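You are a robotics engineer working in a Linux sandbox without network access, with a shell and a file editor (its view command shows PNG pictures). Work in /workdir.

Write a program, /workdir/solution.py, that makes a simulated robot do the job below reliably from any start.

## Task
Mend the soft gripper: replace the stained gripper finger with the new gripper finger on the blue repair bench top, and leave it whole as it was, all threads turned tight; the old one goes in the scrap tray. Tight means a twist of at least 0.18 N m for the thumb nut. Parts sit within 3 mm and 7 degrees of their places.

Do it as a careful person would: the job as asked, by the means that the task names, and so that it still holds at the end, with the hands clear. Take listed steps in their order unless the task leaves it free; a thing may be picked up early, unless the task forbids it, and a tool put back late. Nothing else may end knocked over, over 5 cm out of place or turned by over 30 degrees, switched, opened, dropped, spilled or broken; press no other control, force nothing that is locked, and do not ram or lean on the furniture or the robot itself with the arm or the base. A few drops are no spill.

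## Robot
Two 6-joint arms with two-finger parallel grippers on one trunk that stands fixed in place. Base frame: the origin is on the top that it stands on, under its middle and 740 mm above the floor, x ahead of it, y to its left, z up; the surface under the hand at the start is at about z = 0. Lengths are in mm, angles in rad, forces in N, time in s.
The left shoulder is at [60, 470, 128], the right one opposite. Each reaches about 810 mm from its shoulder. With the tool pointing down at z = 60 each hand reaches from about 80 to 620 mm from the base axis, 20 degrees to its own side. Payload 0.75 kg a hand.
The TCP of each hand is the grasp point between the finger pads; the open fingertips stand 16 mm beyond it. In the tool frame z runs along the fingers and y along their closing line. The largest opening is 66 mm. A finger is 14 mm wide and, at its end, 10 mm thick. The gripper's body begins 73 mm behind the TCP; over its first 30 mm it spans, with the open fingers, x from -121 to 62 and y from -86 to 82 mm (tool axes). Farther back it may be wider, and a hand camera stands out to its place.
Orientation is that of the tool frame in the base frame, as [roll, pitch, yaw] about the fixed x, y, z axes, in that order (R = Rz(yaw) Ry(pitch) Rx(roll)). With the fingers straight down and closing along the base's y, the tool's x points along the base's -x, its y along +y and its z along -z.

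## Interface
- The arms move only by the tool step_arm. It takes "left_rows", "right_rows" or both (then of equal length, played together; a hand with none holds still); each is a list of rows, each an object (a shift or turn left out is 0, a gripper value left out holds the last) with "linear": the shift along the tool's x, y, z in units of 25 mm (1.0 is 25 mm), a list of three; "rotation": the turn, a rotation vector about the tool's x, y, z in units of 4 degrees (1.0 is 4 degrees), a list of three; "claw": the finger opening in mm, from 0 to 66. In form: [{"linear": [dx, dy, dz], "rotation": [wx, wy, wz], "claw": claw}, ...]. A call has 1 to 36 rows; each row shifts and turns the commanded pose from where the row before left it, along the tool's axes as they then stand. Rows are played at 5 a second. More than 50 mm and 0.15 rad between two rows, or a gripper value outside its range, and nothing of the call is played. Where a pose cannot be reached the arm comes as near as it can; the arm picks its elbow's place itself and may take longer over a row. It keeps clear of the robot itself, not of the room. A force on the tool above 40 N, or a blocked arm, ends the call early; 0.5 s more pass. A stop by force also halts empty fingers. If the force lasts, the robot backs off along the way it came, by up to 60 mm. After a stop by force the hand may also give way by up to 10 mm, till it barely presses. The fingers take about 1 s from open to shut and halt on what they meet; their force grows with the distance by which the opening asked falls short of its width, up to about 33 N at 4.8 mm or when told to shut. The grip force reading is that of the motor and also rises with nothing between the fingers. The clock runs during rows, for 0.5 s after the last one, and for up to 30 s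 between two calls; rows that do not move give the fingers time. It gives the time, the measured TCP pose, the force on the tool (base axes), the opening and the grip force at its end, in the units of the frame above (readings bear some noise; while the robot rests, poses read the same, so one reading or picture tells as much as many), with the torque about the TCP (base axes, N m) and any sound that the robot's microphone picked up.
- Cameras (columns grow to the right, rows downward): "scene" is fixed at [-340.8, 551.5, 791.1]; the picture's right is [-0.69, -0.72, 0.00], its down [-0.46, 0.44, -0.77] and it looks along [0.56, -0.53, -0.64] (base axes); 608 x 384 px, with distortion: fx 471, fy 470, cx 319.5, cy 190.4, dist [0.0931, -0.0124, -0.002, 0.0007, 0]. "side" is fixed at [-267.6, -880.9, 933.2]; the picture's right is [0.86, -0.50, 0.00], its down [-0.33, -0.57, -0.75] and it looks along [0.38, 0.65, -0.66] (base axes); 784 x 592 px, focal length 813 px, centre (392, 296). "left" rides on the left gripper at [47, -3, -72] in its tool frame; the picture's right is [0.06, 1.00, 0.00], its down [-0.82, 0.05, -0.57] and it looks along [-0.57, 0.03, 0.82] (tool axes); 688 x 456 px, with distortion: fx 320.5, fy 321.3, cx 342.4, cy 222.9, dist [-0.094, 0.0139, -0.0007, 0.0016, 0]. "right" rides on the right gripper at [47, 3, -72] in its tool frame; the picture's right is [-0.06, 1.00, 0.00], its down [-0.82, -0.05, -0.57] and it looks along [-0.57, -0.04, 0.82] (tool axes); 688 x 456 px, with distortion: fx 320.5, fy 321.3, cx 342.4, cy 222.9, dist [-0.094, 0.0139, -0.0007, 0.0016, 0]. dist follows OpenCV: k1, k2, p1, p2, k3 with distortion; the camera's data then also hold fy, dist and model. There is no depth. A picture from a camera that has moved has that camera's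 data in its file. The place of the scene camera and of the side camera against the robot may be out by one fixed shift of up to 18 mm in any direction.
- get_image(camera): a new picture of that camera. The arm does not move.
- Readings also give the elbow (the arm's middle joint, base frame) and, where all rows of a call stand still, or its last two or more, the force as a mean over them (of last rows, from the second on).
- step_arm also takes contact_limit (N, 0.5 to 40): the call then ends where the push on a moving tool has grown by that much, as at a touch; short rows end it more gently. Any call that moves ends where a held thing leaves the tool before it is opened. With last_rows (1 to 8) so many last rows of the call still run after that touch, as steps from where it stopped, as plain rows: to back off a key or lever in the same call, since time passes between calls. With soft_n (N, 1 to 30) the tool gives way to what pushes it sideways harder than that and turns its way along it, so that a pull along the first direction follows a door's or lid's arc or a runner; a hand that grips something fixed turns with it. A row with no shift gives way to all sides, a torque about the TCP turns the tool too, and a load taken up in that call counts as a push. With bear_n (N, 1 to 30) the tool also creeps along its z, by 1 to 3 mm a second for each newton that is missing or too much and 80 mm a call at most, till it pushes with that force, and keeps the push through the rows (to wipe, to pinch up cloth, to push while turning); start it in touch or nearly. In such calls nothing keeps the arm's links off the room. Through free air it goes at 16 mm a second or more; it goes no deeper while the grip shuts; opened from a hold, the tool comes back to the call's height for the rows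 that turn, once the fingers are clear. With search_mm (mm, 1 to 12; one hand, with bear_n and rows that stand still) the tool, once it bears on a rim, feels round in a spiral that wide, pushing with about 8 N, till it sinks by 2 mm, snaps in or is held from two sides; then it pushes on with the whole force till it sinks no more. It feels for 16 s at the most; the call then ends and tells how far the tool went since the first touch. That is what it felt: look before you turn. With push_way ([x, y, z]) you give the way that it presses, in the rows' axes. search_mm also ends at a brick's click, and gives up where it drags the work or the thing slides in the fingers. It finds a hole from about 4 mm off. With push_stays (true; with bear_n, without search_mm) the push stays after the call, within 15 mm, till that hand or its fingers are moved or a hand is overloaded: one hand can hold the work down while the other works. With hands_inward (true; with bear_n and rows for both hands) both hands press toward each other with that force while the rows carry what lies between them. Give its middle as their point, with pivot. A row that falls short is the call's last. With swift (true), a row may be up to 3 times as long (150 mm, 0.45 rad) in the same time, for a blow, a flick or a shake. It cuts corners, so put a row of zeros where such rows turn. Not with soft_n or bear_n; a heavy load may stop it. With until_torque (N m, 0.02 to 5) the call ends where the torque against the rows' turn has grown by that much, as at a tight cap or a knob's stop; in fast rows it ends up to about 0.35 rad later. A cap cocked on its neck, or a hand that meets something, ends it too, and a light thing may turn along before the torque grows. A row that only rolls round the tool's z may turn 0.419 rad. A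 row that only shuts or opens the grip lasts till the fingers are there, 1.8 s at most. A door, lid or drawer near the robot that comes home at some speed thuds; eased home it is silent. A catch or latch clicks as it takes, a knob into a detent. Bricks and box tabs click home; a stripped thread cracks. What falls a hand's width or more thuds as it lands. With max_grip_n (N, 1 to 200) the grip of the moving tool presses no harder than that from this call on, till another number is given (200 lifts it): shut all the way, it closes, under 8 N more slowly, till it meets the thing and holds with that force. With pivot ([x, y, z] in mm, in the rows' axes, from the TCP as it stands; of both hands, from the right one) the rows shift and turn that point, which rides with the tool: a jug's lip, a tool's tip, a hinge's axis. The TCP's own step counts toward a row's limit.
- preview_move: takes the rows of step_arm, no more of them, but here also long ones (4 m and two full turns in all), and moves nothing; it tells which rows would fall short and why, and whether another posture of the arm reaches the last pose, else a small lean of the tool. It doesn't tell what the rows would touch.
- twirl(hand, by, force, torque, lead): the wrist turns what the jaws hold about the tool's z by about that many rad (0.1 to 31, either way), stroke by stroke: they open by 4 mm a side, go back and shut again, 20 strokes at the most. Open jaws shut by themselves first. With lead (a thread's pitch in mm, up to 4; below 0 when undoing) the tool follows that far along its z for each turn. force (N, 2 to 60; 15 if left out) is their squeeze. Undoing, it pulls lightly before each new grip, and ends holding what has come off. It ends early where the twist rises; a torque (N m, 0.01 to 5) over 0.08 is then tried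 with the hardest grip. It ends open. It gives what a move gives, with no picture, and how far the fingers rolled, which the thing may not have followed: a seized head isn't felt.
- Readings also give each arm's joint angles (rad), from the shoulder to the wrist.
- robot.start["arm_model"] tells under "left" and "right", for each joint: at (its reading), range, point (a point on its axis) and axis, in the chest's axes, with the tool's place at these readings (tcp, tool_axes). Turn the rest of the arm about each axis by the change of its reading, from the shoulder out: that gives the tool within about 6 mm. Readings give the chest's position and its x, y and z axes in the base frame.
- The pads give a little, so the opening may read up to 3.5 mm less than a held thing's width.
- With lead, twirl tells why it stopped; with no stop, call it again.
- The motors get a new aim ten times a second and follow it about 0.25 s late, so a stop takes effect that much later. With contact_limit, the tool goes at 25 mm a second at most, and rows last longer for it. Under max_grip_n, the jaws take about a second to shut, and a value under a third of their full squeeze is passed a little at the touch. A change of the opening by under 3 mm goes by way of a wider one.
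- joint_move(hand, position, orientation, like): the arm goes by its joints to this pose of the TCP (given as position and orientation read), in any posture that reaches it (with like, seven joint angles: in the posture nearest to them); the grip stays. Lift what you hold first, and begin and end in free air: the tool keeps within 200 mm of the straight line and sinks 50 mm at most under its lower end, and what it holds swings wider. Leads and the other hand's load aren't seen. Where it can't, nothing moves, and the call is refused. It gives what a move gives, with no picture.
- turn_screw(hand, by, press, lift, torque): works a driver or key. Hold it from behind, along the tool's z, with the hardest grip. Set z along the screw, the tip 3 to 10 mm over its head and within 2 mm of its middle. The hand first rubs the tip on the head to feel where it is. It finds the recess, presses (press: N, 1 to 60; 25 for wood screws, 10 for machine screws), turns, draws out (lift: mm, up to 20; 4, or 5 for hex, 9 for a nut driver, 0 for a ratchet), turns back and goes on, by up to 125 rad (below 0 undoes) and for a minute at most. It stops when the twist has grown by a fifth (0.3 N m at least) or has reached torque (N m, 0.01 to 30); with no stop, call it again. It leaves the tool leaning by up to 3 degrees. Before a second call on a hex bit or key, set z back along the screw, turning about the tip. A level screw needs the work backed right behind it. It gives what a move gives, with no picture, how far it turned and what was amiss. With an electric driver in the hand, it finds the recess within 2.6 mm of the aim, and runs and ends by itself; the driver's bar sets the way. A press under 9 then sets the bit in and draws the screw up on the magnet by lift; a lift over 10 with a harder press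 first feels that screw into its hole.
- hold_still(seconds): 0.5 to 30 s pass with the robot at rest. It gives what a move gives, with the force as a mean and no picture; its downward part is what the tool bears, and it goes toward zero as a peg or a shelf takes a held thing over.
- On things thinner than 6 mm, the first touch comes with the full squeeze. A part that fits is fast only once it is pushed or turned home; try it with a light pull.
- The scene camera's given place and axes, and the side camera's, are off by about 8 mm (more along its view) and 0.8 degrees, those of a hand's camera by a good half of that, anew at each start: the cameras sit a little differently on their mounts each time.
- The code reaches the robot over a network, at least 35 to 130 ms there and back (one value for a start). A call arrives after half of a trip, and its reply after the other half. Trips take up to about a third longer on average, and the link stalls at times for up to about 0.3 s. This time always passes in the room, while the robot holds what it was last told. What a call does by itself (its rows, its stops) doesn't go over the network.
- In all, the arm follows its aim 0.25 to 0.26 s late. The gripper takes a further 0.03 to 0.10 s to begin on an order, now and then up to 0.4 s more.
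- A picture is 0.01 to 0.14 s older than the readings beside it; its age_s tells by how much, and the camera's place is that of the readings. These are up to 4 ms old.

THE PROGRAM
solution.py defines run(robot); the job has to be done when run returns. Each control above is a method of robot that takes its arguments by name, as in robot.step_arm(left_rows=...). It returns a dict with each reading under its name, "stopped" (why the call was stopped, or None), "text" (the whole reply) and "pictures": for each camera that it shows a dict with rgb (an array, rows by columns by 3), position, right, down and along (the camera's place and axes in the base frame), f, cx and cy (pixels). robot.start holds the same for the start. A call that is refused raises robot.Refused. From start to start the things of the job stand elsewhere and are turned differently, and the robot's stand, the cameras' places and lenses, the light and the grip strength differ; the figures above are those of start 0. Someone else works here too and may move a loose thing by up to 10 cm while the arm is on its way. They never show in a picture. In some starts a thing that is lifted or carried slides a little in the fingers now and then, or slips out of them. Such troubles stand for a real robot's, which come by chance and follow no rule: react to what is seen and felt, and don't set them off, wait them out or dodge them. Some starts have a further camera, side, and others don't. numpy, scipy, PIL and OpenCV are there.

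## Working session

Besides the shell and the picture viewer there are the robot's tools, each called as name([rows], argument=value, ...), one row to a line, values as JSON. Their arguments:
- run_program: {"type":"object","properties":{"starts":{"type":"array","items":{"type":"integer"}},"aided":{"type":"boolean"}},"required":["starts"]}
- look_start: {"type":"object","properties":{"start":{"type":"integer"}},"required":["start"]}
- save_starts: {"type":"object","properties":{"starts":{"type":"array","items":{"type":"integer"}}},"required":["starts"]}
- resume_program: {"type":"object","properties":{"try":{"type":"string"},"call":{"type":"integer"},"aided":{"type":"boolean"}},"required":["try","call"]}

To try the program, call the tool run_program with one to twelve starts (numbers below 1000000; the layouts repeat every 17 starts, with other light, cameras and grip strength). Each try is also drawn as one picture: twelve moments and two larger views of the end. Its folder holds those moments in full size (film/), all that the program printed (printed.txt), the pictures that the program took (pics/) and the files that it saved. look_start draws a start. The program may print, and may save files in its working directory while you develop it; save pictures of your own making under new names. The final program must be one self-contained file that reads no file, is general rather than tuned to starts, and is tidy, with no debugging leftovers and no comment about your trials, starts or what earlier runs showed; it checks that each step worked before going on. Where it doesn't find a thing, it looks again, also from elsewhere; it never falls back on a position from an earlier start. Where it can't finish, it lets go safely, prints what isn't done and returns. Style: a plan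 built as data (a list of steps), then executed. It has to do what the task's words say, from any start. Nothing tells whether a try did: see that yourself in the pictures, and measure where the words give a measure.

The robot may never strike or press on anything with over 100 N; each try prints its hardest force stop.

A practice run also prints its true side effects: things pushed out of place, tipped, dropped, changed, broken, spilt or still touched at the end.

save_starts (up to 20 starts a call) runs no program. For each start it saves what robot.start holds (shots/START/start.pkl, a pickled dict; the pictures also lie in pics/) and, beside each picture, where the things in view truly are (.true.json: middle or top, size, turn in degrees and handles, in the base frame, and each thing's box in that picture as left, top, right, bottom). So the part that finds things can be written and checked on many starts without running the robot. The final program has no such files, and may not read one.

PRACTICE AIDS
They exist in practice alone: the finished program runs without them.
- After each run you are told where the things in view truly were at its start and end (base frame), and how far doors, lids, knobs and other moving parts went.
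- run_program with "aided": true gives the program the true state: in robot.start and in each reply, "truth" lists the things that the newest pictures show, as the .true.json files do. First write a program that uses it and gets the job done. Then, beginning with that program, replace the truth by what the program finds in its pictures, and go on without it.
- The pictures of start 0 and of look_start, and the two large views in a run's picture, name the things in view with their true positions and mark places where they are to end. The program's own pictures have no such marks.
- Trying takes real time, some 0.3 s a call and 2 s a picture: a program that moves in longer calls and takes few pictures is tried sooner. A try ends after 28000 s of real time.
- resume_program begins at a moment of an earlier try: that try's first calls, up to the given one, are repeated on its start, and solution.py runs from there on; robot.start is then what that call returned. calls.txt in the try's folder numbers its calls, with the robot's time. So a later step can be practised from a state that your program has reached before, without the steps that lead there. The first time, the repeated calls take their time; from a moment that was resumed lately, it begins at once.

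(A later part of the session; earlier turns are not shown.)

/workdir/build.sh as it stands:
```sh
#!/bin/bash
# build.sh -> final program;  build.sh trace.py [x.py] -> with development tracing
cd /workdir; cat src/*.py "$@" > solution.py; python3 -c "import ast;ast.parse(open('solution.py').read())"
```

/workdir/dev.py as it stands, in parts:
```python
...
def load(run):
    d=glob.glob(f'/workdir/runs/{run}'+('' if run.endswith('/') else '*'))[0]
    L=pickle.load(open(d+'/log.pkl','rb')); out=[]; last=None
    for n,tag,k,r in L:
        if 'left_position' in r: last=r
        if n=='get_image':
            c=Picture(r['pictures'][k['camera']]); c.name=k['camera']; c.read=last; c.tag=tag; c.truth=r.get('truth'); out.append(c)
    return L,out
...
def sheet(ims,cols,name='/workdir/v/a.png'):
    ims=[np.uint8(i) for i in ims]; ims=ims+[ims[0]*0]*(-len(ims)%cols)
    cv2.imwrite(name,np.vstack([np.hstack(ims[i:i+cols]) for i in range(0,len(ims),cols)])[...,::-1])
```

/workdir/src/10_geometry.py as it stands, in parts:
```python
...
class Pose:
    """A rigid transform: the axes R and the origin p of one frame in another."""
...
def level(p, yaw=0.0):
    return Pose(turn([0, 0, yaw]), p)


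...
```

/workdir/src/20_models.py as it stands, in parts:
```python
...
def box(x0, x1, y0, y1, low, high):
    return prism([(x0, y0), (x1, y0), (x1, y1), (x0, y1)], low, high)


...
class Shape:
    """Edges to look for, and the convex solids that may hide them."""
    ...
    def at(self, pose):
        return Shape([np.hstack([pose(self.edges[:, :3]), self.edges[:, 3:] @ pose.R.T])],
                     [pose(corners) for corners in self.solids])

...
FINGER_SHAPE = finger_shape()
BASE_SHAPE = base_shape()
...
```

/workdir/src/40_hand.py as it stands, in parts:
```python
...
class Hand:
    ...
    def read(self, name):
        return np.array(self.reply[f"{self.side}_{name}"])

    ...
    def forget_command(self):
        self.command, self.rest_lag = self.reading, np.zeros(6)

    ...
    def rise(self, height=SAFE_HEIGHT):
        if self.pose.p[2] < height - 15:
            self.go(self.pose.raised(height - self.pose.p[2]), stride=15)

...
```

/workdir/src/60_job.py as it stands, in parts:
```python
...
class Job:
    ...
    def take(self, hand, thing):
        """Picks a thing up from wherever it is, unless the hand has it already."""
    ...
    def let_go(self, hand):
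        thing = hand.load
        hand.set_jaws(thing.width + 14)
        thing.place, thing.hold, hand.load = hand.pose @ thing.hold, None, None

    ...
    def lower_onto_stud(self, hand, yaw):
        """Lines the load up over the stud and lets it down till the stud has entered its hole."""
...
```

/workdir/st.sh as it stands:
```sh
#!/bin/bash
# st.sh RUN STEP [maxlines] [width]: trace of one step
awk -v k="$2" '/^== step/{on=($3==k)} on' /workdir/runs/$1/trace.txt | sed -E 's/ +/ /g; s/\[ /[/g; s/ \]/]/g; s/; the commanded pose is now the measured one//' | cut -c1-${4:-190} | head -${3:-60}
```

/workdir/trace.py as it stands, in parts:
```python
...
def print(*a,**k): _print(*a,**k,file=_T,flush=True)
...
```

```bash
cd /workdir && for s in 0 2; do echo "#### $s"; ./st.sh 014_start$s 13 50 230 | tail -n +10;  ./st.sh 014_start$s 14 50 230 | tail -n +10; done
```

```text
#### 0
 146 309s lower r [349.6 -175.3 20.4] gap [-0.7 -1.2 -0.8] [0. -0.1 0.1] F[1.8 0.3 2.9] Tz0.04 w47.7/0
 147 310s jaws 0 [350.3 -174.1 21.] F[0.4 0.4 7.9] Tz-0.03 w26.9/33
 148 313s shift r [350.3 -174.1 115.] gap [0.9 0.1 4.7] [0.5 -0.5 -0.1] F[0.2 0.2 -2.9] Tz0.05 w26.9/33
 149 313s locate collar 0.79/56 [349.2 -174.3 96.1] -0.1 tilt [-0.4 0.5] hold [-0.1 -0.1 21.3] [1. 0.1] true [([340.0, -165.0, 96.0], 0.0, 1)]
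 150 315s shift r [349.4 -174.2 130.] gap [-0.4 0.1 0.3] [0. 0. 0.] F[0.8 0.2 -1.7] Tz0.02 w26.9/33
 151 317s shift r [286.7 -123. 130.] gap [0. 1.5 -3.3] [-0.1 0.5 0.] F[-1.7 -2.4 -2.7] Tz0.00 w26.9/32
 152 319s shift r [194. -47.1 133.3] gap [0. -1.4 -4.1] [-0.5 0.6 -0.2] F[-1.2 -4.3 -1.5] Tz0.00 w26.9/33 load@stud[0.2 1.6 116.1]
 153 319s sight 0.73/356 [1.7 1.2 -0.4] [6.2 -6.2 0.2]
 153 319s locate collar 0.83/56 [193.6 -45.9 123.] 0.4 tilt [-1.3 -0.3] hold [-0.3 -0.1 21.6] [1.4 0.2] true [([182.0, -37.0, 123.0], 1.0, 1)]
 154 322s shift r [193.9 -47.1 119.6] gap [-0.6 -0.7 -2.] [-0.2 0.2 0.1] F[0.2 0.6 1.8] Tz-0.02 w26.9/34 load@stud[0.7 0.8 100.]
 155 322s sight 0.72/326 [1.7 1.3 -0.4] [6.4 -6.1 0.]
 155 322s locate collar 0.82/56 [194.6 -46.3 106.7] 0.0 tilt [-0.5 -0.2] hold [-0.5 -0.1 21.7] [1.7 0.3] true [([183.0, -37.0, 107.0], 0.0, 2)]
 156 324s shift r [193.9 -47.1 107.8] gap [-0.7 -0.4 -0.4] [-0.1 0.1 -0.] F[0. 1.1 1.3] Tz0.01 w26.9/33 load@stud[0.7 0.5 86.4]
 157 324s sight 0.71/286 [1.7 1.4 -0.6] [6.9 -5.7 0.1]
 157 324s locate collar 0.85/56 [195. -46.3 93.5] -0.0 tilt [0. 0.] hold [-0.5 -0.1 21.8] [1.7 0.3] true [([183.0, -37.0, 94.0], 0.0, 3)]
 158 326s shift r [193.9 -47.1 98.8] gap [-0.5 0.4 0.4] [0.1 -0. 0.2] F[0.8 2. 1.7] Tz0.00 w26.9/33 load@stud[0.5 -0.4 76.7]
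 TEXT ['the right tool went since the first touch: [-1.3, -0.8, -0.6]']
 159 345s bear 6 3 {'search_mm': 3} [193.3 -47.7 71.2] F[3.2 4.5 8.3] Tz-0.04 w26.9/33 load@stud[-0.4 -0.3 49.5]
 160 346s lower r [193.9 -47.1 69.8] gap [0.6 0.6 -1.3] [-0.5 0.1 0.2] F[2.7 -0.8 11.9] Tz0.01 w26.9/33 load@stud[-0.5 -0.3 49.4]
 161 347s shift r [193.3 -47.7 71.1] gap [-0.1 0.1 0.] [-0. -0. 0.4] F[3.1 4.3 8.8] Tz0.00 w26.9/33 load@stud[-0.4 -0.4 49.4]
 162 349s jaws 42 [193.4 -47.6 71.1] F[-0.6 0.1 -0.2] Tz0.00 w42.0/0 load@stud[-0.4 -0.2 49.4]
 163 352s shift r [193.4 -47.6 130.] gap [7.7 2.5 14.5] [2.1 -0.8 -0.8] F[0.7 0.6 -1.8] Tz0.00 w42.0/0
 164 353s shift r [193.4 -47.6 130.] gap [-1.3 -0.3 -0.9] [-0.2 -0. 0.2] F[-0.4 0.4 -2.5] Tz0.03 w42.0/0
 165 353s sight 0.72/454 [1.7 1.3 -0.4] [6.7 -5.5 0.6]
 165 353s locate collar 0.67/65 [193.2 -47.6 58.5] 0.1 tilt [0.1 -0.2] true [([181.0, -38.0, 57.0], 0.0, 0)]
 174 368s lower r [285.9 -173.1 18.3] gap [-0.6 0.9 1.3] [0.4 0.1 -0.3] F[0.6 0.7 0.8] Tz-0.01 w45.8/0
 175 369s jaws 0 [286.2 -173.3 16.5] F[0.9 3. 4.4] Tz-0.01 w24.2/33
 176 372s shift r [286.2 -173.3 115.] gap [-1.7 -1.9 4.8] [0.5 -0.3 -0.] F[0.8 0.2 -2.1] Tz0.04 w24.2/33
 177 372s locate thumb nut 0.54/50 [288.1 -171.6 99.7] 0.5 tilt [-0. 0.7] hold [-0.3 -0.1 18.5] [0.2 0.] true [([276.0, -162.0, 102.0], 196.0, 1)]
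 178 374s shift r [287.9 -171.4 130.] gap [-1. -0.6 -0.3] [-0. 0. 0.] F[0.4 0.5 -2.8] Tz0.00 w24.2/33
 180 386s shift r [193.9 -47. 130.5] gap [-1.7 1.3 -1.] [0.2 0.4 0.6] F[-2.5 -5.2 -2.2] Tz-0.02 w24.2/33 load@stud[1.8 -1.4 113.]
 181 386s sight 0.70/321 [1.7 1.5 -0.3] [6.7 -6.1 0.]
 181 386s locate thumb nut 0.56/51 [195.3 -49.2 120.3] -128.1 tilt [-0. 0.4] hold [-0.5 -0.1 18.6] [0.4 0.] true [([184.0, -38.0, 123.0], 67.0, 1)]
 182 388s shift r [194. -46.9 116.6] gap [-0. -1.9 -1.9] [-0.4 0. -0.1] F[0.7 0.5 1.4] Tz-0.02 w24.2/33 load@stud[0. 2. 99.9]
 183 389s shift r [194. -46.9 116.6] gap [0.2 0.5 0.6] [0.1 -0. -0.2] F[0.6 2.1 0.8] Tz0.01 w24.2/33 load@stud[-0.2 -0.6 97.4]
 184 389s sight 0.67/281 [1.7 1.4 -0.4] [6.6 -5.9 0.1]
 184 389s locate thumb nut 0.62/50 [193.7 -47.2 106.1] -127.4 tilt [-0.6 -0.6] hold [0.1 -0.1 18.] [-0.4 -0.] true [([183.0, -37.0, 108.0], 68.0, 1)]
 185 391s shift r [193.8 -47.1 104.] gap [-0.4 -0.7 -1.5] [-0.5 0.3 -0.2] F[0.3 0.3 1.7] Tz0.01 w24.2/33 load@stud[0.5 0.9 87.5]
 186 391s sight 0.70/266 [1.7 1.4 -0.5] [6.7 -6. -0.2]
 186 391s locate thumb nut 0.57/51 [194.2 -46.5 95.1] -127.5 tilt [-0.2 -0.3] hold [-0.1 -0.2 18.2] [-0.3 -0.] true [([183.0, -36.0, 97.0], 68.0, 1)]
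 187 394s shift r [194. -47.1 95.2] gap [0.3 1. 0.2] [-0.1 -0.2 -0.2] F[-0.2 0.2 1.] Tz-0.02 w24.2/33 load@stud[-0.3 -1. 76.8]
 188 395s shift r [194. -47.1 95.2] gap [0.1 1.4 1.8] [0.6 -0.2 0.1] F[-1.3 -4.4 -1.5] Tz-0.02 w24.2/33 load@stud[-0.1 -1.6 75.2]
 189 396s shift r [194. -47.1 95.2] gap [-1. 0.2 1.6] [0.3 0.2 0.1] F[1.5 2.2 -1.] Tz-0.01 w24.2/33 load@stud[1.1 -0.3 75.4]
 190 397s shift r [194. -47.1 95.2] gap [0.2 -0.4 0.3] [0. -0.2 0.4] F[0.5 2.3 -2.2] Tz-0.01 w24.2/33 load@stud[-0.2 0.4 76.7]
 STOP 191 stopped in row 3 (right hand): it sank and bears again, or is held from two sides
 TEXT ['the right tool went since the first touch: [-1.0, -4.8, -2.5]']
 191 410s bear 6 3 {'search_mm': 3} [193.4 -48.1 85.1] F[0.2 1.2 0.2] Tz0.01 w24.2/33 load@stud[-0.5 -0.6 67.]
 192 414s bear 4 16 {'until_torque': 0.15} [193.7 -48. 84.1] F[-0.9 -4.6 11.3] Tz0.03 w24.3/33 load@stud[-0.1 -0.6 66.]
 193 416s bear -4 7 {} [193.7 -48. 84.2] F[0.7 1.3 0.] Tz0.03 w24.2/33 load@stud[-0.2 -0.6 66.1]
 194 417s jaws 40 [193.6 -48. 84.2] F[0.6 -0.4 -0.6] Tz0.01 w40.1/0 load@stud[-0.3 -0.6 66.1]
 195 419s shift r [193.6 -48. 130.] gap [-0.2 0.5 4.5] [0.6 -0.2 0.2] F[-0.4 1.2 -2.4] Tz-0.04 w40.1/0
#### 2
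 147 286s shift r [316.2 -162.7 36.5] gap [-0.3 0.2 2.4] [0.2 -0.2 -0.2] F[2. 3.2 -1.3] Tz-0.01 w47.9/0
 148 288s lower r [316.2 -162.7 19.5] gap [0.2 0.2 -4.8] [-0.9 0.4 0.] F[1.3 0. 1.3] Tz0.05 w47.9/0
 149 289s lower r [316.2 -162.7 19.5] gap [-0.2 1.5 1.5] [0.4 -0.3 0.3] F[-2.3 -3.7 -0.4] Tz-0.03 w47.9/0
 150 290s jaws 0 [316.5 -163.9 18.1] F[-2.4 -2.4 0.8] Tz-0.02 w26.7/33
 151 293s shift r [316.5 -163.9 115.] gap [-0.2 -0.1 3.1] [0.2 -0.6 -0.1] F[-0.3 0.5 -2.4] Tz-0.03 w26.7/33
 152 293s locate collar 0.71/52 [317.1 -163.9 100.8] 0.3 tilt [0.3 0.7] hold [-0.7 0. 18.1] [0.6 0.1] true [([338.0, -166.0, 101.0], 3.0, 3)]
 153 295s shift r [316.7 -163.8 130.] gap [-0.3 1.9 -0.1] [-0. 0.3 0.4] F[0.6 0.8 -2.6] Tz-0.01 w26.7/33
 154 296s shift r [253.4 -113.3 130.] gap [-0.2 3.2 -3.4] [-0. 0.5 -0.2] F[1.2 1.4 0.1] Tz-0.01 w26.7/32
 155 298s shift r [159.1 -38.5 130.1] gap [-2.6 -0.8 -4.9] [-0.6 0.4 -0.2] F[-2. -4.3 -1.6] Tz-0.01 w26.7/32 load@stud[2.7 1.1 116.9]
 156 298s sight 0.70/368 [-1.2 -4.8 5.5] [-17.8 2.7 -0.8]
 156 298s locate collar 0.72/52 [162.7 -37.7 123.6] -2.8 tilt [-0.7 -0.5] hold [-0.8 -0.1 18.3] [0.7 0.1] true [([184.0, -37.0, 125.0], -1.0, 2)]
 157 301s shift r [159. -38.4 116.3] gap [-0.2 -1.8 -0.7] [-0.3 0.2 0.2] F[0.7 0.4 1.6] Tz0.03 w26.7/33 load@stud[0.1 1.9 98.7]
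 158 302s shift r [159. -38.4 116.3] gap [1. 0.2 -0.7] [0.4 0. -0.1] F[0.3 2.7 0.] Tz0.02 w26.7/33 load@stud[-1. -0.3 98.7]
 159 302s sight 0.67/342 [-1.1 -4.6 5.7] [-18.1 2.9 -0.9]
 159 302s locate collar 0.74/52 [158.3 -38.5 105.5] -2.3 tilt [0.3 0.3] hold [-0.8 -0.1 18.4] [0.7 0.1] true [([180.0, -38.0, 107.0], 0.0, 1)]
 160 305s shift r [159. -38.4 104.4] gap [0.7 0.1 2.1] [-0. -0. 0.] F[-0.5 0.9 1.1] Tz0.00 w26.7/33 load@stud[-0.7 -0.2 83.9]
 161 305s sight 0.63/295 [-1.3 -4.2 6.] [-17.9 3.3 -0.6]
 161 305s locate collar 0.75/53 [158.9 -38.2 91.4] -2.3 tilt [0.4 0.2] hold [-0.7 -0.1 18.2] [0.7 0.1] true [([180.0, -39.0, 92.0], 0.0, 1)]
 162 307s shift r [159.1 -38.4 95.2] gap [-0.1 -0.7 0.1] [-0.3 -0.2 0.] F[-0.2 -0.8 1.4] Tz0.01 w26.7/34 load@stud[0. 0.8 76.9]
 163 308s shift r [159.1 -38.4 95.2] gap [-0.9 0.8 0.5] [0.3 0.2 0.1] F[-0.8 -1.9 -1.1] Tz-0.02 w26.7/33 load@stud[1. -0.8 76.5]
 164 309s shift r [159.1 -38.4 95.2] gap [-0.6 -0.5 0.7] [-0.1 0.2 -0.3] F[1.6 2.8 -0.8] Tz0.01 w26.7/33 load@stud[0.7 0.6 76.3]
 165 310s shift r [159.1 -38.4 95.2] gap [-0.3 -0.3 0.7] [-0.1 0.1 0.3] F[1.1 2.4 -1.5] Tz0.02 w26.7/33 load@stud[0.3 0.3 76.3]
 TEXT ['the right tool went since the first touch: [1.0, 0.4, -0.4]']
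 166 330s bear 6 3 {'search_mm': 3} [161.9 -37.1 67.] F[-4.4 -5.9 8.7] Tz-0.02 w26.7/33 load@stud[2.6 1.4 48.8]
 the collar did not go onto the stud
 167 332s shift r [161.9 -37.1 130.] gap [-6.6 0.3 10.2] [0.8 -0.4 1.] F[0.3 0.2 -2.8] Tz-0.02 w26.7/32 load@stud[9.1 1.1 101.6]
 168 332s sight 0.72/361 [-1.2 -4.6 5.7] [-18.1 2.2 -0.9]
 168 332s locate collar 0.71/53 [168.8 -38.7 108.3] -3.0 tilt [0.9 0.7] hold [-0.7 -0.1 18.2] [-0. 0.] true [([191.0, -38.0, 110.0], -1.0, 1)]
 169 334s shift r [158.9 -38.4 116.2] gap [-2.3 0.5 -0.7] [-0.3 0.3 0.4] F[1.7 4.7 0.2] Tz0.02 w26.7/33 load@stud[2.4 -0.3 98.7]
 170 335s shift r [158.9 -38.4 116.2] gap [-0.4 -0.1 -2.1] [-0.2 0. -0.1] F[-1.4 -3.3 -0.8] Tz0.03 w26.7/33 load@stud[0.4 0.2 100.1]
 171 335s sight 0.70/358 [-1.2 -4.7 5.7] [-18. 2.7 -0.9]
 171 335s locate collar 0.68/52 [160.2 -37.8 107.1] -2.5 tilt [-0. -0.3] hold [-0.7 -0.1 18.2] [-0.1 0.] true [([182.0, -37.0, 109.0], 0.0, 1)]
 172 338s shift r [158.9 -38.3 104.2] gap [1.5 -1.3 0.] [-0.1 0.1 -0.] F[1.3 1. 1.7] Tz0.00 w26.7/33 load@stud[-1.5 1.2 86.]
 173 339s shift r [158.9 -38.3 104.2] gap [1.4 -0.7 0.3] [0.1 0.1 0.] F[0.9 2.2 -0.7] Tz-0.01 w26.7/33 load@stud[-1.3 0.6 85.7]
 174 340s shift r [158.9 -38.3 104.2] gap [-1.1 0.9 1.2] [0.2 0.1 -0.1] F[0.6 3.4 0.9] Tz-0.01 w26.7/33 load@stud[1.2 -0.9 84.8]
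 175 340s sight 0.70/313 [-1.2 -4.5 6.] [-18.5 2.7 -0.4]
 175 340s locate collar 0.71/53 [160.2 -39.4 92.4] -2.3 tilt [0.1 0.2] hold [-0.6 -0.1 18.1] [-0.1 -0.] true [([182.0, -39.0, 94.0], 0.0, 1)]
 176 342s shift r [158.9 -38.3 95.1] gap [-0.8 1.2 1.3] [0. -0.2 -0.3] F[0.6 0.3 0.8] Tz0.06 w26.7/33 load@stud[0.8 -1.2 75.7]
 177 343s shift r [158.9 -38.3 95.1] gap [-0.7 1.3 0.2] [0.2 -0.1 0.1] F[-1.6 -2.8 -1.6] Tz-0.02 w26.7/33 load@stud[0.7 -1.3 76.8]
 178 344s shift r [158.9 -38.3 95.1] gap [0.2 -0.8 -1.1] [-0.1 0.3 0.3] F[0.4 -1.4 -0.5] Tz0.04 w26.7/33 load@stud[-0.2 0.8 78.1]
 179 345s shift r [158.9 -38.3 95.1] gap [1.5 -0.1 0.8] [-0. -0.1 -0.4] F[0.8 1. 0.6] Tz-0.02 w26.7/33 load@stud[-1.5 0. 76.2]
 194 373s lower r [250.1 -162.6 18.3] gap [0. 0.5 -0.1] [-0.3 0.2 -0.1] F[0.9 1.5 1.4] Tz0.01 w45.6/0
 195 374s jaws 0 [250. -163.8 17.8] F[-1. -0.5 4.6] Tz0.02 w24.3/33
 196 377s shift r [250. -163.8 115.] gap [0.4 1.2 5.2] [0.6 -0.4 0.1] F[0. 1.1 -2.2] Tz0.01 w24.3/33
 197 377s locate thumb nut 0.57/51 [250.3 -165. 98.8] 0.8 tilt [-0.1 0.4] hold [-0.8 0. 19.] [0.3 0.] true [([272.0, -167.0, 100.0], 195.0, 2)]
 198 379s shift r [249.6 -165. 130.] gap [-0.8 0. -0.7] [-0.1 -0. -0.1] F[0.5 0.4 -2.9] Tz-0.03 w24.3/33
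 200 390s shift r [159.9 -37.9 131.] gap [-3.4 0.6 -4.6] [-0.3 0.6 0.8] F[-1.4 -4.5 -1.6] Tz0.06 w24.4/33 load@stud[3.6 -0.4 116.6]
 201 390s sight 0.62/346 [-1.4 -4.4 5.5] [-18.2 2.6 -0.5]
 201 390s locate thumb nut 0.57/52 [162.4 -39.5 124.4] -124.0 tilt [-0.3 0.1] hold [-1.4 -0.1 19.6] [0.3 -0.] true [([186.0, -38.0, 127.0], 70.0, 1)]
 202 393s shift r [160.4 -37.5 117.6] gap [-1.1 -1.6 0.] [-0.1 0. -0.2] F[0.2 0.6 1.2] Tz-0.01 w24.4/33 load@stud[1.1 1.7 98.]
 203 394s shift r [160.4 -37.5 117.6] gap [0.3 0. 2.] [0.3 -0.1 -0.3] F[0.8 4.1 -0.2] Tz0.03 w24.4/33 load@stud[-0.3 -0.1 96.]
 204 394s sight 0.63/297 [-1.4 -4.6 5.5] [-19.2 3. -1.4]
 204 394s locate thumb nut 0.62/52 [158.2 -38.4 102.7] -122.7 tilt [0.1 0.7] hold [-1.7 -0. 20.] [0.7 -0.1] true [([182.0, -37.0, 106.0], 71.0, 1)]
 205 396s shift r [160.4 -37.3 106.] gap [1.1 -1. -2.2] [-0.1 0.1 -0.3] F[-0.4 2.8 0.6] Tz0.04 w24.4/33 load@stud[-1.1 1. 88.2]
 206 396s sight 0.66/290 [-1.4 -4.5 5.6] [-19.2 2.8 -1.3]
 206 396s locate thumb nut 0.60/53 [158.6 -37.6 96.5] -122.7 tilt [0.1 0.2] hold [-1.7 -0.1 19.8] [1. -0.1] true [([183.0, -36.0, 100.0], 71.0, 1)]
 207 399s shift r [160.4 -37.4 96.8] gap [-1.1 0.2 -2.8] [-0.3 -0. 0.] F[0.5 0.4 1.4] Tz0.01 w24.4/33 load@stud[1.1 -0. 79.7]
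 208 400s shift r [160.4 -37.4 96.8] gap [-0.5 -0.1 0.2] [-0.2 0. 0.2] F[-0.2 0.5 1.5] Tz0.00 w24.4/33 load@stud[0.5 0.2 76.8]
 STOP 209 stopped in row 3 (right hand): it sank and bears again, or is held from two sides
 TEXT ['the right tool went since the first touch: [-1.4, -0.9, -2.2]']
 209 410s bear 6 3 {'search_mm': 3} [159.9 -37.9 86.2] F[0.3 -0.6 -1.2] Tz0.00 w24.4/33 load@stud[-0.4 -0.1 66.3]
 210 414s bear 4 16 {'until_torque': 0.15} [159.3 -38.1 84.5] F[-2.1 -5.1 6.6] Tz0.03 w24.4/33 load@stud[0.1 -0.6 64.6]
 211 416s bear -4 7 {} [159.2 -38.1 84.7] F[-0.3 0.3 -0.8] Tz0.02 w24.4/33 load@stud[0. -0.7 64.8]
 212 417s jaws 40 [159.1 -38.1 84.7] F[0.7 1.4 0.3] Tz0.00 w40.6/0 load@stud[-0.1 -0.7 64.8]
 213 419s shift r [159.1 -38.1 130.] gap [0. -0.7 3.1] [0.7 -0.3 0.3] F[-0.1 0.2 -2.7] Tz-0.04 w40.6/0
```

```bash
cd /workdir && cat > t20.py <<'E'
exec(open('dev.py').read())
L,P=load('014_start1/')
ims=[]
for c in P:
    if 100<c.tag<135: print(c.tag,c.name)
sel=[c for c in P if c.name=='left' and 95<c.tag<135]
for c in sel[:1]+sel[-3:]:
    ims.append(c.rgb)
sheet(ims,2)
E
python3 t20.py; grep -n "== step" runs/014_start1/trace.txt | cut -c1-80
```

```text
105 right
108 left
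110 left
115 left
122 left
127 left
130 left
132 left
1:== step 0 call 0 t=0 find how the left camera sits
2:== step 1 call 0 t=0 find how the right camera sits
3:== step 2 call 0 t=0 move the left hand out of the way
5:== step 3 call 1 t=4 find the soft gripper
11:== step 4 call 5 t=11 find the scrap tray
14:== step 5 call 7 t=14 unscrew the thumb nut
64:== step 6 call 55 t=114 set the thumb nut aside
72:== step 7 call 62 t=135 set the collar aside
94:== step 8 call 82 t=167 put the stained finger in the scrap tray
119:== step 9 call 105 t=204 move the right hand out of the way
121:== step 10 call 106 t=206 find where the left hand truly is
124:== step 11 call 108 t=210 fit the new finger
184:== step 12 call 156 t=307 move the left hand clear
187:== step 13 call 158 t=312 put the collar back
255:== step 14 call 212 t=412 start the thumb nut on its thread
304:== step 15 call 254 t=494 run the thumb nut down
347:== step 16 call 295 t=599 turn the thumb nut tight
369:== step 17 call 323 t=635 move the right hand clear
371:== step 18 call 324 t=639 see that the other thumb nut is tight too
400:== step 19 call 363 t=681 move the left hand clear again
```

View /workdir/v/a.png

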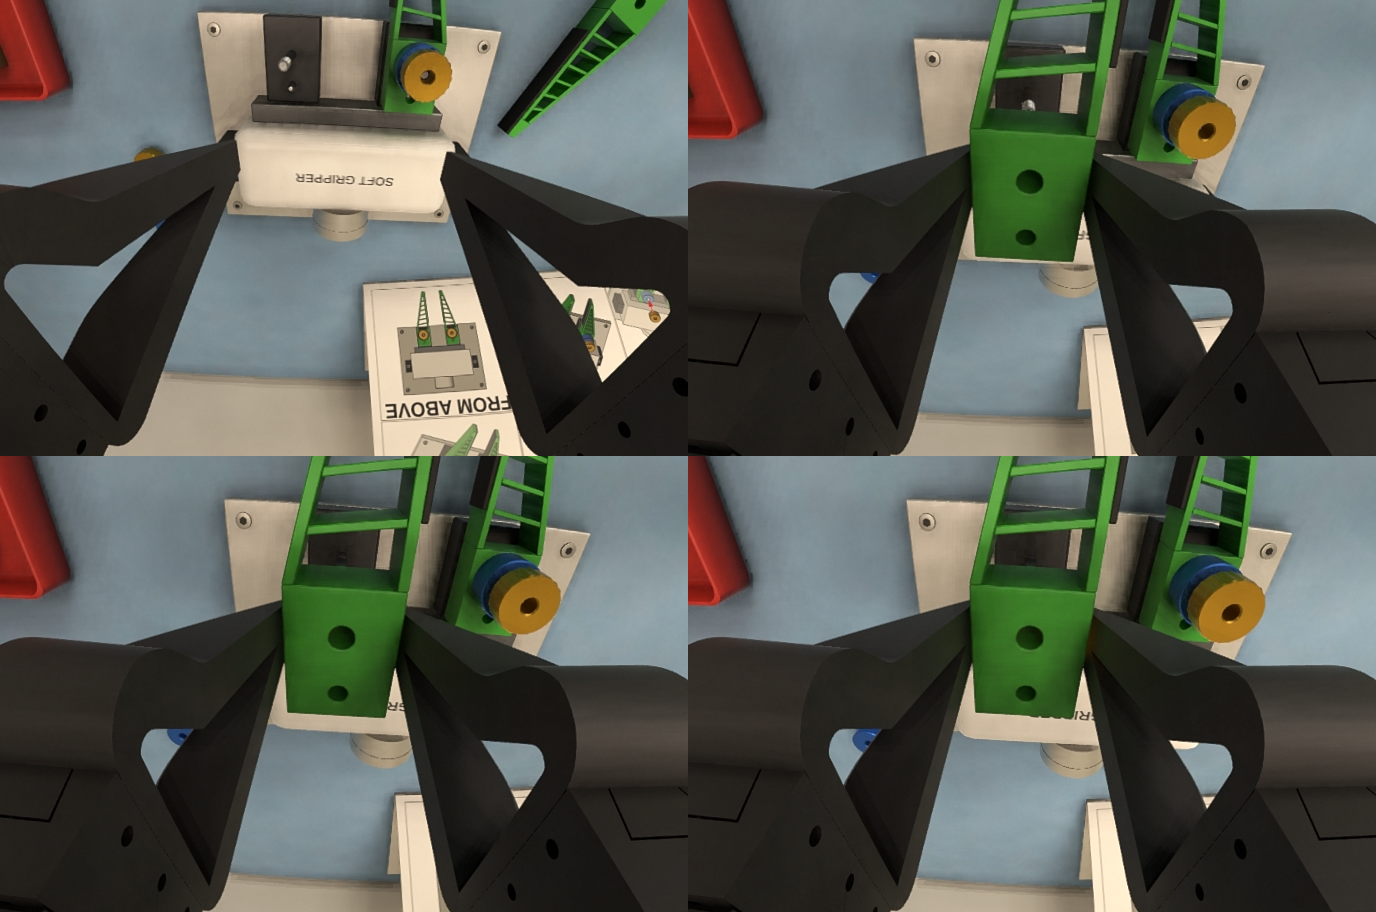

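```bash
cd /workdir && cat > t20.py <<'E'
exec(open('dev.py').read())
L,P=load('014_start1/')
ims=[]
for c in P:
    if c.tag==108: ims.append(cv2.resize(c.rgb[20:120,245:345],None,fx=6,fy=6,interpolation=cv2.INTER_CUBIC).clip(0,255))
L,P=load('014_start0/')
for c in P:
    if 60<c.tag<112: print(c.tag,c.name)
c=[c for c in P if c.name=='right' and 60<c.tag<112]
sheet(ims,1)
sheet([x.rgb for x in c[-6:]],3,'v/b.png')
E
python3 t20.py; grep -n "== step" runs/014_start4/trace.txt | cut -c1-80
cat > x.py <<'E'
RESUME=('014_start4',11)
def EXPERIMENT(job):
    h=job.hands['left']; R=_R; th=job.things['new']
    job.take(h,th); job.lower_onto_stud(h,job.base.yaw)
    r=R.preview_move(left_rows=[{}]); print('PREVIEW',r['text'],{k:v for k,v in r.items() if k not in('text','pictures','truth')})
    r=R.preview_move(left_rows=[{'linear':[0,0,-30]}]); print('PREVIEW',r['text'])
    print(h.read('position'),h.read('force'))
    try:
        r=R.joint_move(hand='left',position=h.read('position').tolist(),orientation=h.read('orientation').tolist(),like=h.read('joint angles').tolist()); print('JM',r['text']); h.reply=r
    except R.Refused as e: print('refused',e)
    h.forget_command()
    job.let_go(h); h.rise()
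E
./build.sh trace.py x.py
```

```text
62 right
71 right
83 right
90 right
93 right
95 right
103 right
106 left
108 left
1:== step 0 call 0 t=0 find how the left camera sits
2:== step 1 call 0 t=0 find how the right camera sits
3:== step 2 call 0 t=0 move the left hand out of the way
5:== step 3 call 1 t=4 find the soft gripper
11:== step 4 call 5 t=10 find the scrap tray
14:== step 5 call 7 t=13 unscrew the thumb nut
58:== step 6 call 49 t=105 set the thumb nut aside
66:== step 7 call 57 t=127 set the collar aside
85:== step 8 call 74 t=156 put the stained finger in the scrap tray
115:== step 9 call 102 t=198 move the right hand out of the way
117:== step 10 call 103 t=201 find where the left hand truly is
120:== step 11 call 105 t=204 fit the new finger
```

View /workdir/v/a.png

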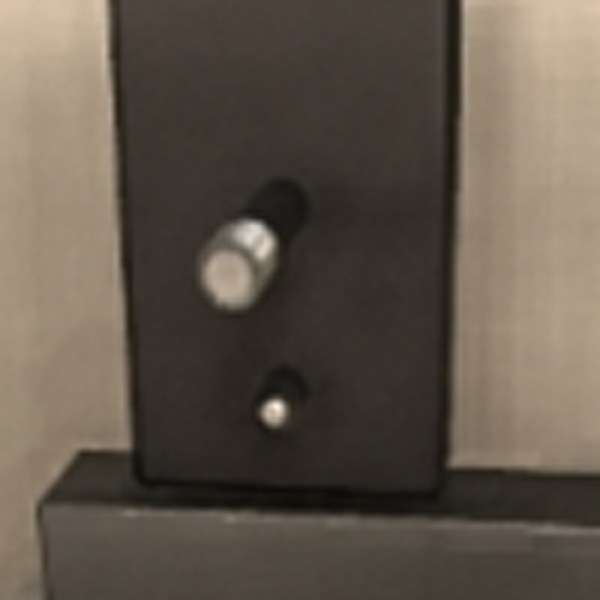

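resume_program(try="014_start4", call=105, aided=true)

```text
start 4: the program ran to its end; ended at 261 s after 29 calls; force stops 0; side effects: none; picture: runs/015_start4/film.png
truly, at the start (base frame, mm): gripper finger middle [139.0, 37.0, 40.0], turned 90.0 degrees; gripper finger middle [101.0, 242.0, 10.0], turned 129.0 degrees; clamp collar middle [182.0, 38.0, 57.0], turned -90.0 degrees; clamp collar middle [182.0, -38.0, 57.0], turned -90.0 degrees; thumb nut middle [182.0, 38.0, 72.0], turned -90.0 degrees; thumb nut middle [182.0, -38.0, 72.0], turned -90.0 degrees; stained gripper finger middle [138.0, -37.0, 40.0], turned -90.0 degrees; grip scrap top [120.0, -280.0, 4.0], turned -90.0 degrees; leaflet middle [410.0, 310.0, 133.0], turned -86.0 degrees; scrap tray middle [120.0, -280.0, 15.0], turned -90.0 degrees
truly, at the end (base frame, mm): gripper finger middle [139.0, 37.0, 40.0], turned 90.0 degrees; gripper finger middle [138.0, -38.0, 39.0], turned -89.0 degrees; clamp collar middle [182.0, 38.0, 57.0], turned -90.0 degrees; clamp collar middle [340.0, -167.0, 7.0], turned -89.0 degrees; thumb nut middle [182.0, 38.0, 72.0], turned -90.0 degrees; thumb nut middle [275.0, -166.0, 8.0], turned 109.0 degrees; stained gripper finger middle [122.0, -288.0, 14.0], turned -90.0 degrees; grip scrap top [120.0, -280.0, 4.0], turned -90.0 degrees; scrap tray middle [120.0, -280.0, 15.0], turned -90.0 degrees; leaflet middle [410.0, 310.0, 133.0], turned -86.0 degrees
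```

```bash
cd /workdir && tail -42 runs/015_start4/trace.txt | cut -c1-420
```

```text
    119 231s shift l [128.5  58.9 130. ] gap [ 2.6  0.6 -1.3] [-0.3 -0.1  0.1] F[-0.5  3.2 -1.1] Tz-0.01 w31.1/31
    120 237s shift l [183.9 -49.4 131.1] gap [-0.   1.7 -1.7] [-0.1 -0.4  0. ] F[-1.7  5.6 -2.5] Tz0.00 w31.1/31 load@stud[ -0.1  -1.7 113.8]
    121 237s sight 0.76/246 [ 1.7 -0.4 -0.6] [ 2.4 -6.6 -1.3]
    121 237s locate new finger 0.80/82 [136.4 -49.7 124.1] -1.0 tilt [ 0.8 -0.4] hold [ 3.6 -0.1 19.2] [ 0.2 -0.1]  true [([138.0, -39.0, 124.0], 0.0, 1)]
    122 239s shift l [183.9 -49.4 117.2] gap [-0.6  0.6  5.6] [-0.4  0.1  0.2] F[ 1.6 -8.7  0. ] Tz-0.01 w31.1/31 load@stud[ 0.6 -0.4 92.4]
    123 239s sight 0.74/240 [ 1.9 -0.4 -0.4] [ 2.2 -6.8 -1.5]
    123 239s locate new finger 0.79/83 [137.8 -48.5 103. ] -0.9 tilt [ 1.2 -0.7] hold [ 3.2 -0.1 19.3] [-1.  -0.2]  true [([138.0, -38.0, 102.0], 0.0, 1)]
    124 239s sight 0.74/231 [ 1.7 -0.3 -0.5] [ 2.3 -6.2 -1.6]
    124 239s locate new finger 0.78/83 [137.9 -47.9 103. ] -0.9 tilt [ 1.4 -0.6] hold [ 3.3 -0.1 19.2] [-1.1 -0.2]  true [([138.0, -37.0, 102.0], 0.0, 1)]
    125 243s shift l [183.1 -49.3  96.3] gap [-0.6 -0.6 -3.1] [ 0.3  0.  -0.1] F[ 2.1 -6.  -0.9] Tz0.00 w31.1/31 load@stud[ 0.6  0.5 80.1]
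    126 244s shift l [183.1 -49.3  96.3] gap [-0.6 -0.6 -3.4] [ 0.3  0.2 -0.2] F[ 0.   3.  -0.4] Tz0.01 w31.1/31 load@stud[ 0.7  0.5 80.4]
    127 245s shift l [183.1 -49.3  96.3] gap [-0.4  0.6  0.7] [-0.2  0.   0. ] F[-0.9  3.4 -1.7] Tz0.01 w31.1/31 load@stud[ 0.4 -0.5 76.3]
    128 246s shift l [183.1 -49.3  96.3] gap [-0.5  0.9  0.7] [-0.1  0.1  0. ] F[ 1.7 -4.6  0.8] Tz-0.01 w31.1/31 load@stud[ 0.5 -0.9 76.3]
      STOP 129 stopped in row 3 (left hand): it sank and bears again, or is held from two sides; the commanded pose is now the measured one
      TEXT ['the left tool went since the first touch: [0.4, 1.1, -20.6]']
    129 256s bear 6 3 {'search_mm': 3} [183.9 -48.7  58.3] F[-0.5  3.6 -1.3] Tz0.00 w31.1/31 load@stud[ 0.8  0.4 38.9]
      TEXT ['every row is in reach']
PREVIEW every row is in reach {'stopped': None, 'every row is in reach': ''}
      TEXT ['left hand would fall short: row 1 (row 1: the arm is stretched; short by 546.0 mm and 0.0 rad; no clear posture reaches the last pose from here)']
PREVIEW left hand would fall short: row 1 (row 1: the arm is stretched; short by 546.0 mm and 0.0 rad; no clear posture reaches the last pose from here)
[181.6 -42.5  59.9] [-0.5  3.6 -1.3]
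JM time_s: 257.6
left_position: [181.3, -41.9, 56.9]
left_orientation: [-3.101, 0.018, 3.122]
left_force: [-0.5, -1.2, 1.6]
left_torque: [0.07, 0.01, -0.01]
left_width: 31.1
left_grip_force: 30.2
left_joint angles: [1.34, 0.642, 0.0, 1.183, -0.005, 1.272, 1.323]
left_elbow: [112.1, 245.3, 330.2]
right_position: [254.9, -284.0, 227.5]
right_orientation: [-3.133, -0.038, 3.051]
right_force: [-1.1, -0.2, -0.3]
right_torque: [0.01, 0.0, -0.03]
right_width: 46.1
right_grip_force: 0.0
right_joint angles: [0.744, -0.274, 0.0, 1.864, 0.024, 1.585, 0.834]
right_elbow: [39.3, -486.1, 432.9]
chest position: [0.1, 0.0, 127.9]
chest axes: [[1.0, 0.0, 0.0], [0.0, 1.0, 0.0], [0.0, 0.0, 1.0]]
    133 259s jaws 46 [184.  -47.9  54.6] F[ 0.1 -0.1  1.4] Tz0.01 w46.2/0 load@stud[ 1.   1.3 35.2]
    134 261s shift l [184.  -47.9 130. ] gap [ 0.2 -0.8 14.6] [-1.8 -0.5 -0.2] F[ 0.5 -0.6 -2.1] Tz0.02 w46.2/0
```

```bash
cd /workdir && cat > t21.py <<'E'
import json,numpy as np,cv2
exec(open('dev.py').read())
ims=[]
for s in range(17):
    T={}
    for f in glob.glob(f'shots/{s}/pics/*.true.json')+glob.glob(f'shots/{s}/*.true.json'):
        d=json.load(open(f)); d=d if isinstance(d,list) else d.get('things',d)
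        for t in d: T[(t['name'],tuple(t.get('centre',t.get('top',[0])))) ]=t
    if s==0: print([t for t in T.values() if t['name'] in('leaflet',)][0])
    im=np.full((400,340,3),255,np.uint8)
    px=lambda p:np.int32(np.c_[(700-np.array(p)[:,1]*1.0)*0.4-40,(650-np.array(p)[:,0])*0.5])
    def draw(shape,col):
        for c in shape.solids: cv2.polylines(im,[cv2.convexHull(np.int32(np.c_[(520-c[:,1])*0.5,(650-c[:,0])*0.5]))],True,col)
    by=[t['centre'][1] for t in T.values() if t['name']=='thumb nut']; base=level([182,np.mean(by),0])
    draw(BASE_SHAPE.at(base),(0,0,0))
    for t in T.values():
        c=t.get('centre')
        if t['name']=='gripper finger' and c[2]<20:
            P=level([c[0],c[1],0],t['yaw']+90)@Pose(p=[43.5,-1,0]); draw(FINGER_SHAPE.at(P),(0,160,0)); print(s,'finger',c,t['yaw']+90,'hole',P.p.round(),end=' ')
        if t['name']=='leaflet':
            a,b,h=t['size']; draw(Shape([], [box(-a/2,a/2,-b/2,b/2,0,h)]).at(level([c[0],c[1],0],t['yaw'])),(255,0,0)); print('leaflet',c,t['yaw'],t['size'],end=' ')
    print(); cv2.putText(im,str(s),(5,20),0,0.7,(0,0,0)); ims.append(im)
sheet(ims,6)
E
python3 t21.py
```

```text
{'name': 'leaflet', 'centre': [486.0, 320.0, 133.0], 'size': [420.0, 193.0, 265.0], 'yaw': -84.0, 'tilt': 0, 'foot_top_z': [0.0, 265.0], 'box': [402, 186, 715, 482]}
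0 finger [216.0, 254.0, 10.0] 231.0 hole [188. 221.   0.] leaflet [486.0, 320.0, 133.0] -84.0 [420.0, 193.0, 265.0] 
1 finger [171.0, 170.0, 10.0] 156.0 hole [132. 189.   0.] leaflet [486.0, 252.0, 133.0] -83.0 [420.0, 193.0, 265.0] 
2 finger [291.0, 162.0, 10.0] 167.0 hole [249. 173.   0.] leaflet [485.0, 359.0, 133.0] -91.0 [420.0, 193.0, 265.0] 
3 finger [46.0, 310.0, 10.0] 211.0 hole [  8. 288.   0.] leaflet [423.0, 210.0, 133.0] -89.0 [420.0, 193.0, 265.0] 
4 finger [101.0, 242.0, 10.0] 219.0 hole [ 67. 215.   0.] leaflet [410.0, 310.0, 133.0] -86.0 [420.0, 193.0, 265.0] 
5 finger [203.0, 308.0, 10.0] -19.0 hole [244. 293.   0.] leaflet [456.0, 346.0, 133.0] -102.0 [420.0, 193.0, 265.0] 
6 finger [61.0, 305.0, 10.0] 169.0 hole [ 18. 314.   0.] leaflet [451.0, 326.0, 133.0] -102.0 [420.0, 193.0, 265.0] 
7 finger [139.0, 271.0, 10.0] 120.0 hole [118. 309.   0.] leaflet [501.0, 390.0, 133.0] -89.0 [420.0, 193.0, 265.0] 
8 finger [92.0, 246.0, 10.0] 182.0 hole [ 48. 245.   0.] leaflet [449.0, 244.0, 133.0] -79.0 [420.0, 193.0, 265.0] 
9 finger [217.0, 272.0, 10.0] -72.0 hole [229. 230.   0.] leaflet [436.0, 321.0, 133.0] -93.0 [420.0, 193.0, 265.0] 
10 finger [95.0, 153.0, 10.0] 32.0 hole [132. 175.   0.] leaflet [457.0, 223.0, 133.0] -87.0 [420.0, 193.0, 265.0] 
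11 finger [41.0, 224.0, 10.0] -90.0 hole [ 40. 180.   0.] leaflet [391.0, 344.0, 133.0] -87.0 [420.0, 193.0, 265.0] 
12 finger [86.0, 289.0, 10.0] 64.0 hole [106. 328.   0.] leaflet [469.0, 223.0, 133.0] -99.0 [420.0, 193.0, 265.0] 
13 finger [159.0, 137.0, 10.0] 204.0 hole [119. 120.   0.] leaflet [389.0, 341.0, 133.0] -87.0 [420.0, 193.0, 265.0] 
14 finger [44.0, 289.0, 10.0] -18.0 hole [ 85. 275.   0.] leaflet [505.0, 278.0, 133.0] -89.0 [420.0, 193.0, 265.0] 
15 finger [309.0, 183.0, 10.0] 187.0 hole [266. 179.   0.] leaflet [519.0, 359.0, 133.0] -91.0 [420.0, 193.0, 265.0] 
16 finger [138.0, 168.0, 10.0] 203.0 hole [ 98. 152.   0.] leaflet [475.0, 210.0, 133.0] -80.0 [420.0, 193.0, 265.0] 
```

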